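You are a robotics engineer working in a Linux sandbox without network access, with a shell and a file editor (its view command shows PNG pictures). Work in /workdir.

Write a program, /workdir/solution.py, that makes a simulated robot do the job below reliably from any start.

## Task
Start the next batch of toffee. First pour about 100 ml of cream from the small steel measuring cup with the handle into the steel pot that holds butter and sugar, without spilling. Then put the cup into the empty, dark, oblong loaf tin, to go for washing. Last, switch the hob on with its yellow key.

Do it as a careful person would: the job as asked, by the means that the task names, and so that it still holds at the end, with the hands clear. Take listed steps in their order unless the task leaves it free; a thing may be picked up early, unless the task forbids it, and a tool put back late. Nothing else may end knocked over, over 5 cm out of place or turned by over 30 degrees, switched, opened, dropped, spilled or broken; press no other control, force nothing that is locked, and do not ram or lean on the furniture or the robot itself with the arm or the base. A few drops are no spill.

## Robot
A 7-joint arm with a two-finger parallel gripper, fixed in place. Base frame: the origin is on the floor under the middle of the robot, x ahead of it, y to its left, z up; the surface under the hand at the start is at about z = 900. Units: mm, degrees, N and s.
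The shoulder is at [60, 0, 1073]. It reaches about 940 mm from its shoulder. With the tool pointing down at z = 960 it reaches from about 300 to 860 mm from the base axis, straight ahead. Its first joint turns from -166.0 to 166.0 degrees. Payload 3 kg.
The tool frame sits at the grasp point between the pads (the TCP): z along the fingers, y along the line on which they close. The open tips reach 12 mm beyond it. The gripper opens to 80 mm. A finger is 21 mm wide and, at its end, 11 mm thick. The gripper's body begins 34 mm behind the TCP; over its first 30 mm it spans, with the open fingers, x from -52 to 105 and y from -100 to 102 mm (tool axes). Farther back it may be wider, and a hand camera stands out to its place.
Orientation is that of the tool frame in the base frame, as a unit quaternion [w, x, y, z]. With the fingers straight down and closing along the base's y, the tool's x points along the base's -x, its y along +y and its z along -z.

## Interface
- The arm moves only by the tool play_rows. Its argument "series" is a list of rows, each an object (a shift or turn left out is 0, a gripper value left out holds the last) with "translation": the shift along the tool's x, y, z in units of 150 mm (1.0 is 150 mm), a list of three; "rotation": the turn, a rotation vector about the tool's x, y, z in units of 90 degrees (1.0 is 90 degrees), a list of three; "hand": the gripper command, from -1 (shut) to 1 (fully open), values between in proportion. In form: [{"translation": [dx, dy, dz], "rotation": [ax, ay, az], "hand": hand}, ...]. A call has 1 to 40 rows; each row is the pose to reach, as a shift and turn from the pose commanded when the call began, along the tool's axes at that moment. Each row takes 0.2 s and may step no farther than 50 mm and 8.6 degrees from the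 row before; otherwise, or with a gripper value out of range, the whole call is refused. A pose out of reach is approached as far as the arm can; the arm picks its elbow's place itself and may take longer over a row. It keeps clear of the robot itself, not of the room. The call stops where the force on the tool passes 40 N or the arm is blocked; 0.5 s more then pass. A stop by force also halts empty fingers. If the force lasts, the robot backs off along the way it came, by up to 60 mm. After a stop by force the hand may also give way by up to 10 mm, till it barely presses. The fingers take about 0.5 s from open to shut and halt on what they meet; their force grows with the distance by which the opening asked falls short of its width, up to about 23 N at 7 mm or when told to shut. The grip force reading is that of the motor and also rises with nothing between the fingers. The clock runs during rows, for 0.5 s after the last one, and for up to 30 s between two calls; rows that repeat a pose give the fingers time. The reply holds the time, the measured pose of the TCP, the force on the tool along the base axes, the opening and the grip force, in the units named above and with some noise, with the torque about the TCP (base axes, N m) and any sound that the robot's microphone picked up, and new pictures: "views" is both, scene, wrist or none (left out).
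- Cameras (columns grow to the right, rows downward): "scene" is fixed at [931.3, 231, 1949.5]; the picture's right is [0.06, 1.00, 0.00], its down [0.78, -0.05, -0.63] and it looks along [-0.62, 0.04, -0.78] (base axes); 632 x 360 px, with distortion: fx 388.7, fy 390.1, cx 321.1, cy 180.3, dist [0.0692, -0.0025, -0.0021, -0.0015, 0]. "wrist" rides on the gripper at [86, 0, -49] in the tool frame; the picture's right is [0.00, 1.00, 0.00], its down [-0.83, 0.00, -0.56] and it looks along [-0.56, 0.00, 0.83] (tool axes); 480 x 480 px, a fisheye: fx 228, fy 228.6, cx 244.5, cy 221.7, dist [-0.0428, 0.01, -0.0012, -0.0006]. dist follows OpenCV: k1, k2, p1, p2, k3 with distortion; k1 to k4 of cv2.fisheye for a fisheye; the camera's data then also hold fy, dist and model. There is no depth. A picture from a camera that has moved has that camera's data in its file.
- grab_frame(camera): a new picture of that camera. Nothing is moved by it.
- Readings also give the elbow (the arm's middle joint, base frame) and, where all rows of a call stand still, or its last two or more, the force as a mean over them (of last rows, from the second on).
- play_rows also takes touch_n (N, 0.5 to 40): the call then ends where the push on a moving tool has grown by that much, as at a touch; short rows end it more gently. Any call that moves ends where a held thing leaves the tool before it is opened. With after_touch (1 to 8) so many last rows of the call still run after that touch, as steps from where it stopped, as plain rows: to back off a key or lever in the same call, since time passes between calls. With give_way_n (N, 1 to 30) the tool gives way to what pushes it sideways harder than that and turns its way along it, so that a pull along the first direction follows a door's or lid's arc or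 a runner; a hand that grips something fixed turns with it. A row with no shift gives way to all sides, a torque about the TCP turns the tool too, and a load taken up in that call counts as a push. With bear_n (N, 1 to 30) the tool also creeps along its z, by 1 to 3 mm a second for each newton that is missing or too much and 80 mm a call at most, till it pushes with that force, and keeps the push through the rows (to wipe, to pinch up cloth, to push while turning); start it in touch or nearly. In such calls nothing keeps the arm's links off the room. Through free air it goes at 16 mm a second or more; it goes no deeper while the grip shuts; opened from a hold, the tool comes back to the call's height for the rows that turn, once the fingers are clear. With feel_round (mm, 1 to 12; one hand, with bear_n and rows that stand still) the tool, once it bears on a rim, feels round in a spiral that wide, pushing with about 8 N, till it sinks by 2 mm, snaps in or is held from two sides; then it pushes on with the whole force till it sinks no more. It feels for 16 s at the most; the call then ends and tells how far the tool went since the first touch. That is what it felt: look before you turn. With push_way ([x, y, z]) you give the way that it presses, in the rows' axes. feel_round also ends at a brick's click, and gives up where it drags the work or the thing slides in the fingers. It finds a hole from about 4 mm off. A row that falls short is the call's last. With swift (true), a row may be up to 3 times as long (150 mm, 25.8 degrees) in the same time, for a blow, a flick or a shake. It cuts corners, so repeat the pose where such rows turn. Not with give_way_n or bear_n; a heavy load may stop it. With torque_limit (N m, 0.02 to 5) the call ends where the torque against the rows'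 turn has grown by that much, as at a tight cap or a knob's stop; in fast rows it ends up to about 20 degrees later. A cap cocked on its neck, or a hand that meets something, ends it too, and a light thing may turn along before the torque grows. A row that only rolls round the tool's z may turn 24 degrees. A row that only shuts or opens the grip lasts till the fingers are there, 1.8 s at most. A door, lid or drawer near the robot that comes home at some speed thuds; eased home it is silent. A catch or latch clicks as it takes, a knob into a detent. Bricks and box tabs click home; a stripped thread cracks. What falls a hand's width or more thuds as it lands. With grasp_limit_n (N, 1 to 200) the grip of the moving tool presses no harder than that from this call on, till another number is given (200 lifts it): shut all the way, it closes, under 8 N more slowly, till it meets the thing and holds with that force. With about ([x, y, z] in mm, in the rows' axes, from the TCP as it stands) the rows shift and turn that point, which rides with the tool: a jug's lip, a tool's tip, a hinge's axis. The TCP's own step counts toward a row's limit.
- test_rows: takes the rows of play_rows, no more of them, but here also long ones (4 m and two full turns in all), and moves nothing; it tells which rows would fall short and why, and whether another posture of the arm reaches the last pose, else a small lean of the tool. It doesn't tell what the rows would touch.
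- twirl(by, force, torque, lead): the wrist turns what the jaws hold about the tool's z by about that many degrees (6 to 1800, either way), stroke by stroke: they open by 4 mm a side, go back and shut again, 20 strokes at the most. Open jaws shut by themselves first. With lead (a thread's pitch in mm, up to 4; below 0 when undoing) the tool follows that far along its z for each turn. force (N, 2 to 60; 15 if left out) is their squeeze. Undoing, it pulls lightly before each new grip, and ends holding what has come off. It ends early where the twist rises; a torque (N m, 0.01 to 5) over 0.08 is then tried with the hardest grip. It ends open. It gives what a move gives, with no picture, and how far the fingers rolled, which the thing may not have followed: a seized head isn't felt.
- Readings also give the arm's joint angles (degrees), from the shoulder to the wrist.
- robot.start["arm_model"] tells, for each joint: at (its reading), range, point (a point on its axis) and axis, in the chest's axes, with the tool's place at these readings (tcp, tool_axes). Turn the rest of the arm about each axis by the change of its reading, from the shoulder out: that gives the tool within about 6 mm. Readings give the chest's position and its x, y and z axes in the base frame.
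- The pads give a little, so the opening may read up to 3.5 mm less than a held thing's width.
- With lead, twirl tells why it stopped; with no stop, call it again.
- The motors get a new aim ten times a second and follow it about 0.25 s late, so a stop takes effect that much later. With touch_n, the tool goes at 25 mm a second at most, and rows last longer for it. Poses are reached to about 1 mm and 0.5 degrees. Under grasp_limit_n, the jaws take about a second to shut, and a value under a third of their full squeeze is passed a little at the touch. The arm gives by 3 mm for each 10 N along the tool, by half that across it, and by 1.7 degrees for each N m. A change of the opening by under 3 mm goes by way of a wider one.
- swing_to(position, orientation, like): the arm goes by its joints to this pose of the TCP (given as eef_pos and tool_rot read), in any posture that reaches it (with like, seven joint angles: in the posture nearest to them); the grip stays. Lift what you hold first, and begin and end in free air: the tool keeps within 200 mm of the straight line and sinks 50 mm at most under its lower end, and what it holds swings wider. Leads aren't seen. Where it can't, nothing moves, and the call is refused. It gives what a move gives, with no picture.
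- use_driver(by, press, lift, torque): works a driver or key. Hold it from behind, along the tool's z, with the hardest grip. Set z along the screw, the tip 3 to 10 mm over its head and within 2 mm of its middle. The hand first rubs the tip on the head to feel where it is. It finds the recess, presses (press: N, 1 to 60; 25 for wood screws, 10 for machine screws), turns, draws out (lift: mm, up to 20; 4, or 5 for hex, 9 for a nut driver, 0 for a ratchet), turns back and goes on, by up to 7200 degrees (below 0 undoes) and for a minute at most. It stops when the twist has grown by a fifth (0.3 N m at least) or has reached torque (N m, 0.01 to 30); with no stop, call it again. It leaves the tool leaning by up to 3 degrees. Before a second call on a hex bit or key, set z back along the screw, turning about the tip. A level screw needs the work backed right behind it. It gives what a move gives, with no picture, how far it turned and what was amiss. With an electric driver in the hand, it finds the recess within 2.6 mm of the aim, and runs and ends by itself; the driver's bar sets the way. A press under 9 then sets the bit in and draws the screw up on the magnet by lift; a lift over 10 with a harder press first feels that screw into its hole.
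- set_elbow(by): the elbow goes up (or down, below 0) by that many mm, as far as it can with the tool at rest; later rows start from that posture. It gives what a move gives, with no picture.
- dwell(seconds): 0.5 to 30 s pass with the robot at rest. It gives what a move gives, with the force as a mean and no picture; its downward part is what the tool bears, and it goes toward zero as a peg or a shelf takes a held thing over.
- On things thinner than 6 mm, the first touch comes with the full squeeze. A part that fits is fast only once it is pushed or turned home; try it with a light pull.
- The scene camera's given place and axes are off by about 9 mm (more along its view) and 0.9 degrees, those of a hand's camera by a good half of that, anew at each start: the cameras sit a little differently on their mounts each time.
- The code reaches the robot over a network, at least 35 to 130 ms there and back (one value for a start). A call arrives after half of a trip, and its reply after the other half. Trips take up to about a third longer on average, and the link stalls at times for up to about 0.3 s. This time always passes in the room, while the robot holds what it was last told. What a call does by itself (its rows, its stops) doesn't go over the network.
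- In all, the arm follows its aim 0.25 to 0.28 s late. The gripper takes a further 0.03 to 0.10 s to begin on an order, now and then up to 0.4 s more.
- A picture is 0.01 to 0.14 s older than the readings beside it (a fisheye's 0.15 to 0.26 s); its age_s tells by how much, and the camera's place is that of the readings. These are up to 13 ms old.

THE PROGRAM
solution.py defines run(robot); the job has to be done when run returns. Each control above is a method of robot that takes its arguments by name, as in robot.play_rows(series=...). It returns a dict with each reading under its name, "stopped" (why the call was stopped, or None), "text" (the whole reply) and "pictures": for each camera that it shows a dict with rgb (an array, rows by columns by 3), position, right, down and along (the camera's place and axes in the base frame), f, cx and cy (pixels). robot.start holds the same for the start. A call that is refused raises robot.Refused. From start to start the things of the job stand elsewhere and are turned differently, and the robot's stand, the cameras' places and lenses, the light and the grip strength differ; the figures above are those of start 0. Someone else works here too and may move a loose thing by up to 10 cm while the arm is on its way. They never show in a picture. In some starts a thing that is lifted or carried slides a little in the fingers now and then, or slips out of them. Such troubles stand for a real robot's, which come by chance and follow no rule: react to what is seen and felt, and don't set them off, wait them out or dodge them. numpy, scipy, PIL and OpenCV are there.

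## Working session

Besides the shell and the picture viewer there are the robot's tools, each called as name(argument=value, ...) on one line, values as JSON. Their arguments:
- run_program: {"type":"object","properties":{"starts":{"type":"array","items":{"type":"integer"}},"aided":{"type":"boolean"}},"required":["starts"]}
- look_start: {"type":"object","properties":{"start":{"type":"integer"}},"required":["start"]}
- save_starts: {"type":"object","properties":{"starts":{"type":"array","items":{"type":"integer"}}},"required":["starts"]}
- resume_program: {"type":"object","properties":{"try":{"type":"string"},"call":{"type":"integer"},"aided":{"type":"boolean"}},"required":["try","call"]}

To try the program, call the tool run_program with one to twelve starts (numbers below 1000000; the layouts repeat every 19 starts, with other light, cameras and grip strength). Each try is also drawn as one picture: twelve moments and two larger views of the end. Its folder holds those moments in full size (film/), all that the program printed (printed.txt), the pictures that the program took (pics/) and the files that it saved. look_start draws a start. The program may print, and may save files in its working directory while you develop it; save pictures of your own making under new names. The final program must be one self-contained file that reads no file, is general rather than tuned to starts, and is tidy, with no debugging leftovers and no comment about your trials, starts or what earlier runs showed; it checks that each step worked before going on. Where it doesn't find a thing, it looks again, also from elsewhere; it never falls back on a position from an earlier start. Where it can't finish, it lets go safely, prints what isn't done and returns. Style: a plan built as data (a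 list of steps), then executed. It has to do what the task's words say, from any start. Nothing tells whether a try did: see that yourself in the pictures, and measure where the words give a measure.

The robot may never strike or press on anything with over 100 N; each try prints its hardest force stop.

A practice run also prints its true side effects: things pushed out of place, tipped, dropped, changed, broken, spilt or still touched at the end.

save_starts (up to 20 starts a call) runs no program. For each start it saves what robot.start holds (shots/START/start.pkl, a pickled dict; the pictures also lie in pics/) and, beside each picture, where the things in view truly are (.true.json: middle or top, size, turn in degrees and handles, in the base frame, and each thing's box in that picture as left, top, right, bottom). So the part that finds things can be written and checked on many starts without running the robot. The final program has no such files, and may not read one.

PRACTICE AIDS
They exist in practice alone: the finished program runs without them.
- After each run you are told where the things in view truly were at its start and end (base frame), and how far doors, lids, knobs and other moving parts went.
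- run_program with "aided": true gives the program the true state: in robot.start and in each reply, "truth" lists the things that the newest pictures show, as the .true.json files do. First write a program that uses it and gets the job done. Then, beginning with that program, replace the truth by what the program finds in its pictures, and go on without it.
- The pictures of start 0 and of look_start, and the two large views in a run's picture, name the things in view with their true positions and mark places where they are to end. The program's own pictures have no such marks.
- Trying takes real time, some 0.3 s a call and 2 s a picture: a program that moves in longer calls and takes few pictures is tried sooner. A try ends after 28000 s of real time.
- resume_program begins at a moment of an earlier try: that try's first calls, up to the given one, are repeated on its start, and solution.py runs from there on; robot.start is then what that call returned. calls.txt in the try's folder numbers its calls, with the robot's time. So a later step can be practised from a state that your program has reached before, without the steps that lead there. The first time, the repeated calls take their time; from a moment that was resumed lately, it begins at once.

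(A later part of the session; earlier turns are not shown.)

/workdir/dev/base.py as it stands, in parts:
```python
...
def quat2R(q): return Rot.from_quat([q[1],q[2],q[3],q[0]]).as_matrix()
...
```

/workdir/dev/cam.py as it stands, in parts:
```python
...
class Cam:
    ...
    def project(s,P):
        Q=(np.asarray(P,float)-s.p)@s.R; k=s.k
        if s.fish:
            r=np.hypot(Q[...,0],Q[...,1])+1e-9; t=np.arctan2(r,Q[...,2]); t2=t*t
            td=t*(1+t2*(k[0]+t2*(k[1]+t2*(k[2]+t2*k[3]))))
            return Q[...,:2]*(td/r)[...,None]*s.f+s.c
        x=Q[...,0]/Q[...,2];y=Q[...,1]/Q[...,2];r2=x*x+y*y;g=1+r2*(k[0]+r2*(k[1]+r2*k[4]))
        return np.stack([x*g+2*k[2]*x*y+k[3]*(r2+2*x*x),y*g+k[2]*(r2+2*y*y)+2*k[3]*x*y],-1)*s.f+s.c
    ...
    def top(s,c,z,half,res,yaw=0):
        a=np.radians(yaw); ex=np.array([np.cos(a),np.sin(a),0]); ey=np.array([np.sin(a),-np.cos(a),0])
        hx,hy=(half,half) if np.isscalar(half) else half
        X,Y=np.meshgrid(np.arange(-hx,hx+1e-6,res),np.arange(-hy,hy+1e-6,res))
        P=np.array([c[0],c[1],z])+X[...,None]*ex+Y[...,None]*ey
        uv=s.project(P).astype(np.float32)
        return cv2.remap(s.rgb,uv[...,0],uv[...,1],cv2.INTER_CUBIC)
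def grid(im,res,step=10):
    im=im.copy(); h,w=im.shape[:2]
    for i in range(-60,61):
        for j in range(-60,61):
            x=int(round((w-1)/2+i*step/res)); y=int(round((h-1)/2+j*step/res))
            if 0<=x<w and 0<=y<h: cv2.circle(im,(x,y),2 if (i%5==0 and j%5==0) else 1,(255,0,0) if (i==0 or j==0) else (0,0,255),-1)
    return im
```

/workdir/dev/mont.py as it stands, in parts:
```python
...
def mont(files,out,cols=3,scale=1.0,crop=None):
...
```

View /tmp/m.png

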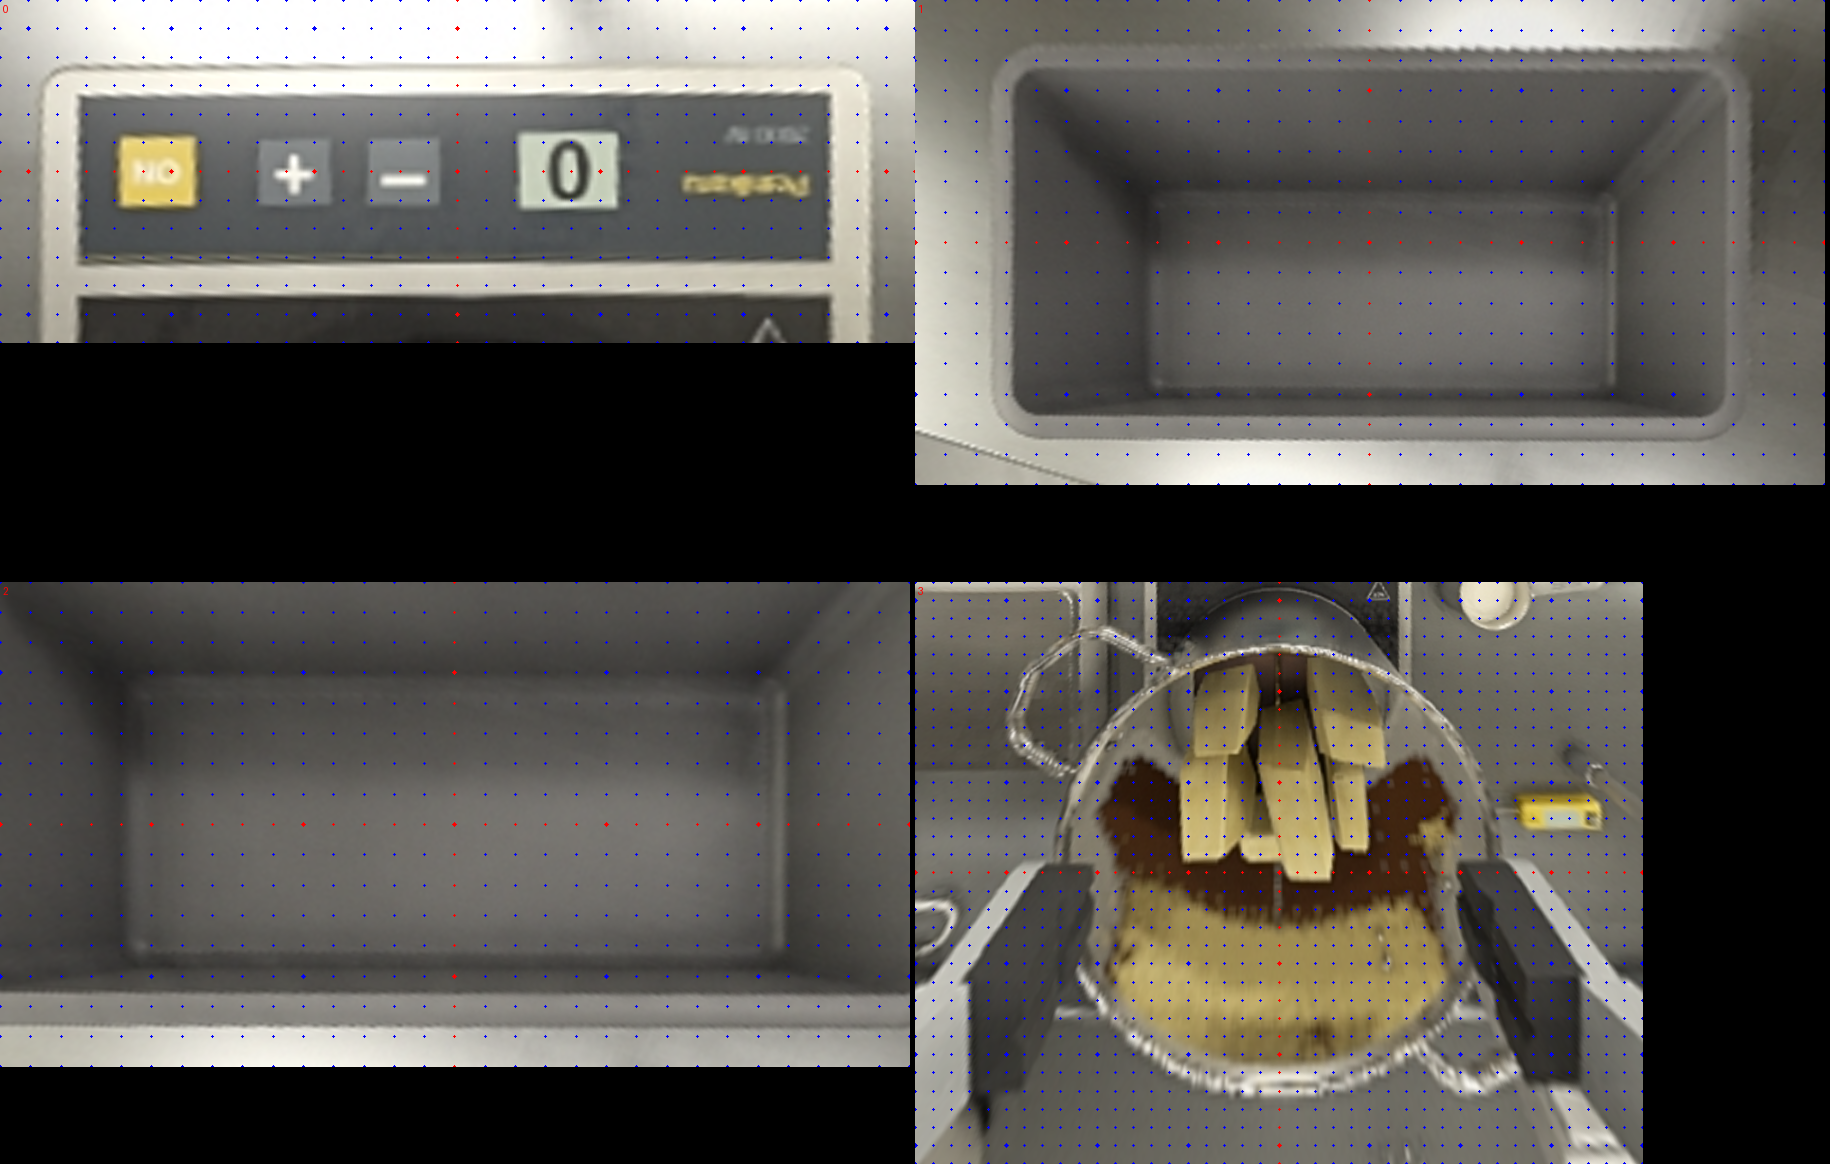

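```bash
cd /workdir; cat > dev/data.py <<'EOF'
import pickle,json,numpy as np
def shot(s):
    d=pickle.load(open(f'/workdir/shots/{s}/start.pkl','rb')); seen={}
    for c in ['scene','wrist']:
        for t in json.load(open(f'/workdir/shots/{s}/pics/000_{c}.true.json'))['things']: seen[t['name']]=t
    return d,seen
def bench(seen):
    pot=seen['steel pot']; a=np.radians(pot['yaw']+128)
    Q=np.array([[np.cos(a),-np.sin(a),0],[np.sin(a),np.cos(a),0],[0,0,1]]); o=np.array(pot['centre'][:2]+[0])
    return Q,o
EOF
cat > /tmp/t.py <<'EOF'
import sys; sys.path.insert(0,'dev')
from cam import *; from mont import mont; from data import *
from scipy.optimize import least_squares
# hand-picked pixels in scene pictures: post foot; lower shelf front-left corner (top, bottom of lip)
pts={'foot':{7:(228,226),16:(254,245),12:(375,189),17:(245,231),18:(231,215),9:(256,224),15:(246,243),5:(328,164)},
 'shelfTop':{7:(195,133),16:(238,135),12:(378,63),17:(222,148),18:(197,129),9:(238,148),15:(207,187),5:(324,57)},
 'shelfLow':{7:(198,143),16:(240,145),12:(379,73),17:(223,158),18:(199,138),9:(239,157),15:(209,197),5:(324,68)},
 'upper':{7:(161,15),16:(216,2),17:(196,41),18:(160,15),9:(220,25),15:(157,91)}}
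for n,o in pts.items():
    cs=[(Cam(shot(s)[0]['pictures']['scene']),bench(shot(s)[1]),np.array(uv)) for s,uv in o.items()]
    r=least_squares(lambda P:np.concatenate([c.project(Q@P+t)-uv for c,(Q,t),uv in cs]),[100,400,1100.],loss='soft_l1',f_scale=3)
    print(n,r.x.round(),r.fun.round())
L=pickle.load(open('runs/002_start0/log.pkl','rb')); x=np.load('dev/cal0.npy')
Q,o=bench(shot(0)[1])
ims=[]
for i in [1,10]:
    c=Cam(L[i]['pictures']['wrist'],x[:3],x[3:]); ims.append(grid(c.top(Q@[100,400,0]+o,900,150,0.6,135),0.6))
ims.append(grid(Cam(L[10]['pictures']['wrist'],x[:3],x[3:]).top(Q@[-50,500,0]+o,900,(700,350),1.4,135),1.4,50)[:,250:750])
mont(ims,'/tmp/m.png',3)
EOF
python3 /tmp/t.py
```

```text
foot [120. 379. 897.] [11. -0. -4.  3.  1. -1. -2. -3.  4.  1.  5.  2. -0.  0.  3. -3.]
shelfTop [ 121.  403. 1313.] [ 11.   4. -14.   2.   4.  -4.  -8.  -5.   1.  -0.   3.  -3.   2.   7.
   3.   0.]
shelfLow [ 125.  403. 1279.] [ 10.   4. -15.   3.   4.  -2.  -7.  -5.   2.  -0.   3.  -3.   2.   4.
   4.  -1.]
upper [ 103.  392. 1612.] [ 16.  -0.  -5.   5. -13. -23.   3. -10.  -2.   0.   3.   6.]
```

View /tmp/m.png

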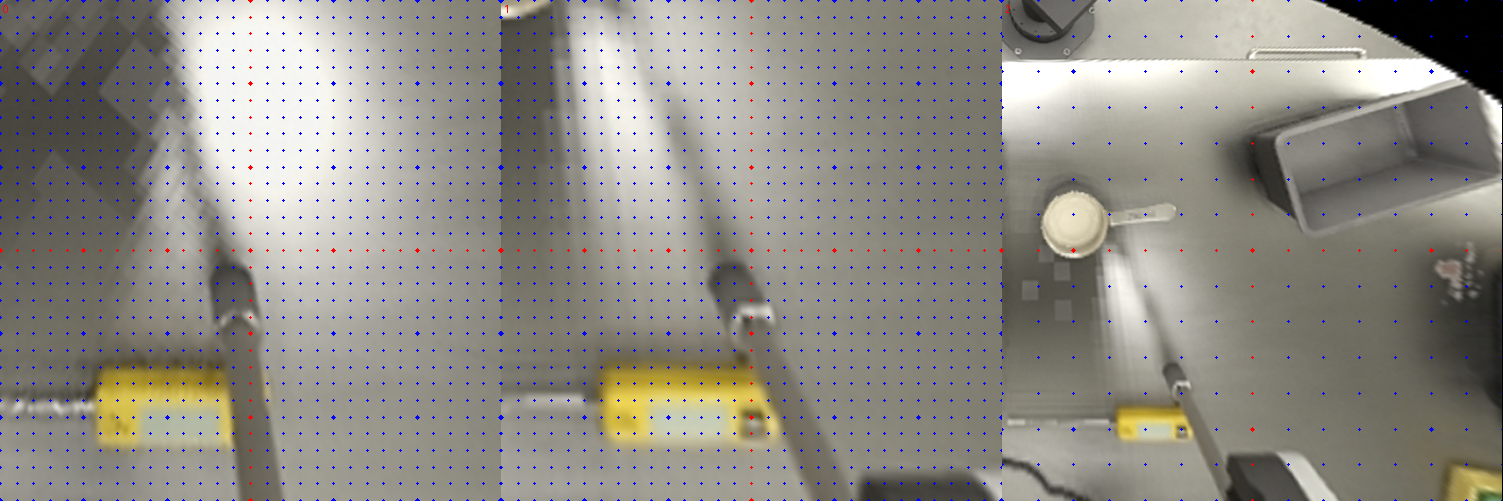

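```bash
cd /workdir
cat > /tmp/t.py <<'EOF'
import sys; sys.path.insert(0,'dev')
from cam import *; from mont import mont; from data import *; from base import quat2R
def fk(m,q,chest):
    R=np.eye(3); t=np.zeros(3); P=[];A=[]
    for p,a,d in zip(np.array(m['point']),np.array(m['axis']),np.radians(np.array(q)-m['at'])):
        P.append(R@p+t+chest); A.append(R@a); r=Rot.from_rotvec(a*d).as_matrix(); t=t+R@(p-r@p); R=R@r
    return R@np.array(m['tcp'])+t+chest, R@np.array(m['tool_axes']).T, np.array(P), np.array(A)
L=pickle.load(open('runs/003_start0/log.pkl','rb')); m=L[0]['arm_model']
for l in L[::3]:
    p,R,P,A=fk(m,l['joint angles'],np.array([0,0,1073])); print((p-l['eef_pos']).round(1),Rot.from_matrix(R.T@quat2R(l['tool_rot'])).as_rotvec(degrees=True).round(1))
def spheres(p,R,P,A):
    W=P[5];a5=A[4];a6=A[5];z=R[:,2];J=p-207*z;E=P[3];a4=A[3]
    S=[(W-260*a5,58),(W-215*a5,58),(W-170*a5+45*a6,50),(W-120*a5+80*a6,38),(W-70*a5+90*a6,38),(W+75*a6,55),(W,52),(J-35*z,50),(J+10*z,50),(J+70*z,48),(E+55*a4,60),(E-55*a4,60)]
    for t,r in [((-62,0,-128),28),((86,0,-55),24),((60,0,-70),20),((-32,0,-75),24)]+[((0,y,zz),32) for y in (-72,-36,0,36,72) for zz in (-62,-95)]: S.append((p+R@t,r))
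    return S
ims=[]
for s in [3,12,13,15,16,6]:
    d,seen=shot(s); c=Cam(d['pictures']['scene']); p,R,P,A=fk(d['arm_model'],d['joint angles'],np.array([0,0,1073]))
    k=4; im=cv2.resize(c.rgb,None,fx=k,fy=k,interpolation=cv2.INTER_CUBIC)
    for q,r in spheres(p,R,P,A):
        uv=(c.project(q)+.5)*k; cv2.circle(im,tuple(map(int,uv)),int(r*c.f[0]*k/((q-c.p)@c.R[:,2])),(255,0,0),1)
    uv=(c.project(p-120*R[:,2])*k).astype(int); x0=np.clip(uv[0]-330,0,632*k-660); y0=np.clip(uv[1]-280,0,360*k-560)
    ims.append(im[y0:y0+560,x0:x0+660])
mont(ims,'/tmp/m.png',3,0.9)
EOF
python3 /tmp/t.py
```

```text
[ 0.3 -0.4 -0.1] [-0.   0.  -0.1]
[0.3 0.4 0.5] [-0.1 -0.   0.1]
[ 0.3 -0.2 -0.3] [ 0.  -0.1 -0.1]
[ 0.1 -0.7 -0.5] [-0.  -0.1  0.1]
[-0.3  0.4 -0.7] [ 0.  -0.1  0. ]
[ 0.  -0.3 -0.3] [-0.1 -0.1  0.1]
[ 0.  -0.4 -0.4] [ 0.1  0.1 -0.1]
```

View /tmp/m.png

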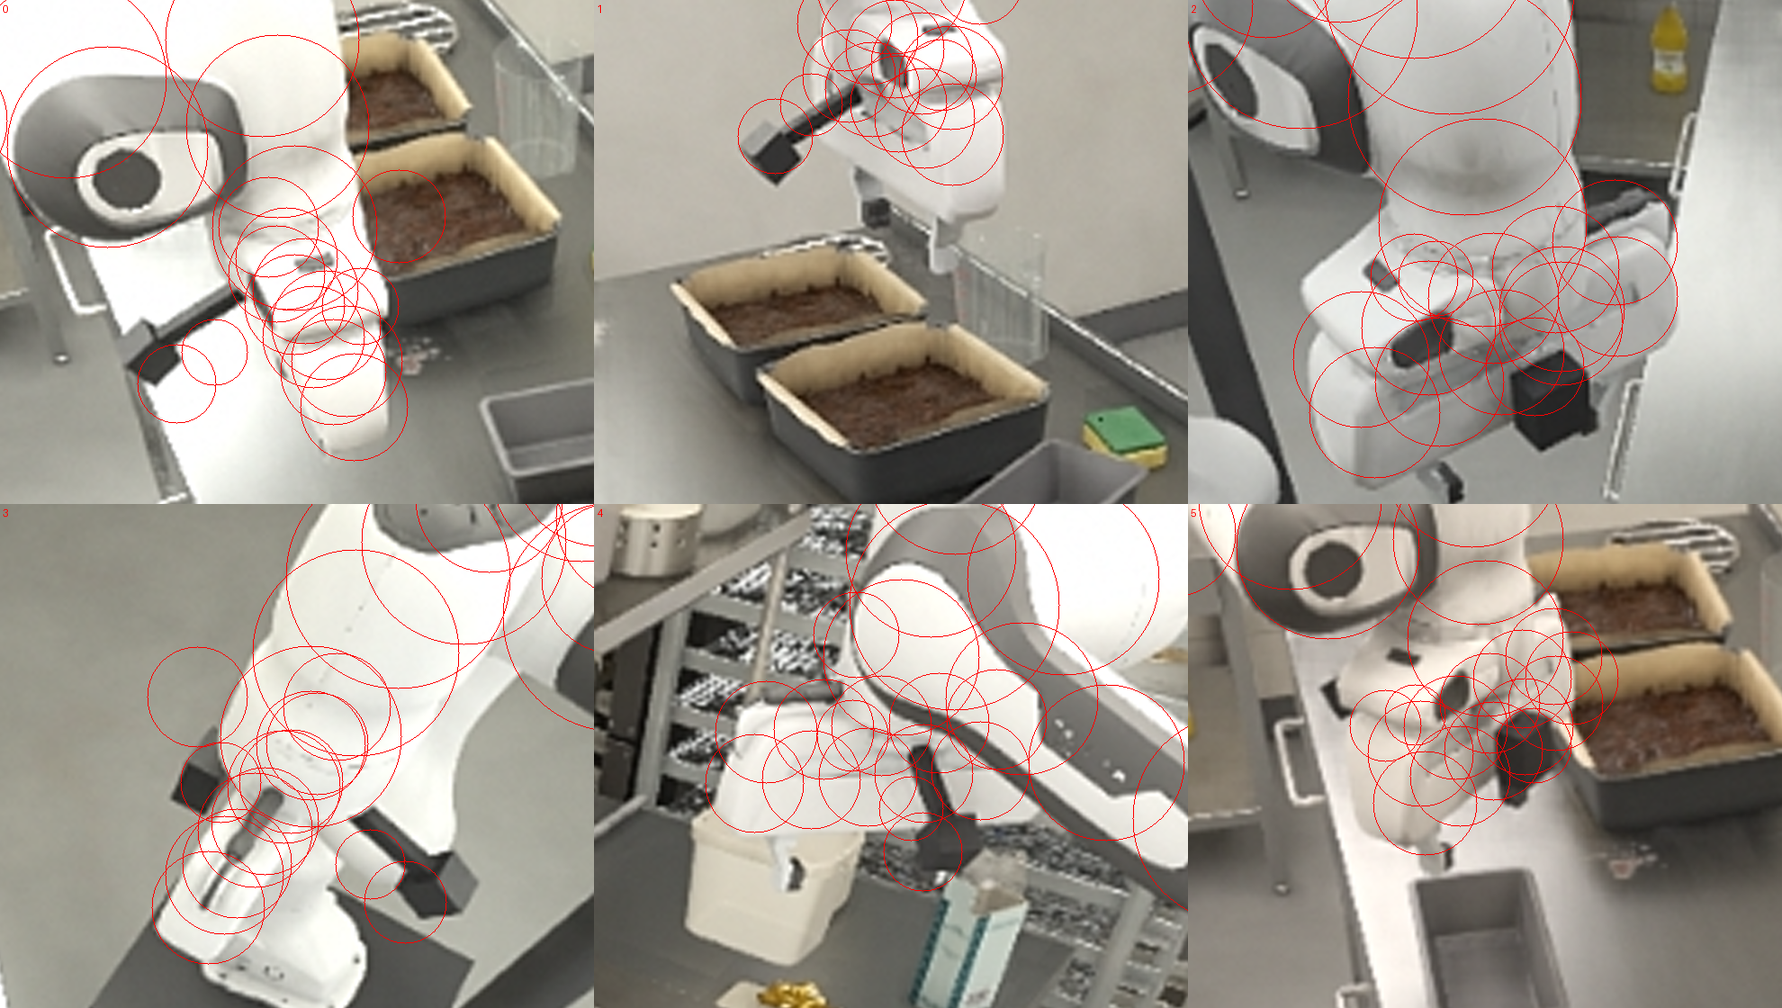

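```bash
cd /workdir; cat > /tmp/t.py <<'EOF'
import sys; sys.path.insert(0,'dev')
from cam import *; from mont import mont; from data import *
from scipy.optimize import least_squares
ims=[]
for s,z in [(10,900),(10,985),(2,985),(12,985)]:
    d,seen=shot(s); Q,o=bench(seen); c=Cam(d['pictures']['wrist'] if s!=2 else d['pictures']['scene'])
    ims.append(grid(c.top(Q@[50,900,0]+o,z,(300,300),1.3,np.degrees(np.arctan2(Q[1,0],Q[0,0]))+90),1.3,50))
mont(ims,'/tmp/m.png',4)
import pickle,glob
for f in glob.glob('runs/00*/log.pkl'):
    for l in pickle.load(open(f,'rb')):
        for t in l.get('truth',[]):
            if not any(k in t['name'] for k in ['cup','pot','loaf','key','butter','sugar','hob']): print(t['name'],t['centre'],t.get('size'),f[5:15])
EOF
python3 /tmp/t.py | sort | uniq
```

```text
bench scale [799.0, 53.0, 939.0] [210.0, 269.0, 78.0] 002_start0
bench scale [799.0, 53.0, 939.0] [210.0, 269.0, 78.0] 003_start0
cloth drawer [26.0, 691.0, 757.0] None 002_start0
cloth drawer [557.0, 470.0, 757.0] None 004_start3
cloth drawer [62.0, 727.0, 757.0] None 004_start4
cloth drawer [97.0, 762.0, 757.0] None 004_start1
cutter tub [1080.0, 224.0, 1384.0] [190.0, 115.0, 102.0] 003_start0
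pin magnet [562.0, 512.0, 1608.0] [12.0, 12.0, 16.0] 003_start0
pin magnet [597.0, 548.0, 1608.0] [12.0, 12.0, 16.0] 004_start4
pin magnet [652.0, 422.0, 1608.0] [12.0, 12.0, 16.0] 003_start0
pin magnet [961.0, 116.0, 1316.0] [12.0, 12.0, 16.0] 003_start0
probe thermometer [548.0, 654.0, 909.0] [250.0, 32.0, 18.0] 002_start0
probe thermometer [548.0, 654.0, 909.0] [250.0, 32.0, 18.0] 003_start0
probe thermometer [548.0, 654.0, 909.0] [250.0, 32.0, 18.0] 004_start0
probe thermometer [583.0, 689.0, 909.0] [250.0, 32.0, 18.0] 004_start4
probe thermometer [619.0, 725.0, 909.0] [250.0, 32.0, 18.0] 004_start1
probe thermometer [900.0, 75.0, 909.0] [250.0, 32.0, 18.0] 004_start3
recipe sheet [624.0, 463.0, 1488.0] None 002_start0
recipe sheet [624.0, 463.0, 1488.0] None 003_start0
recipe sheet [659.0, 498.0, 1488.0] None 004_start4
recipe sheet [819.0, -114.0, 1488.0] None 004_start3
```

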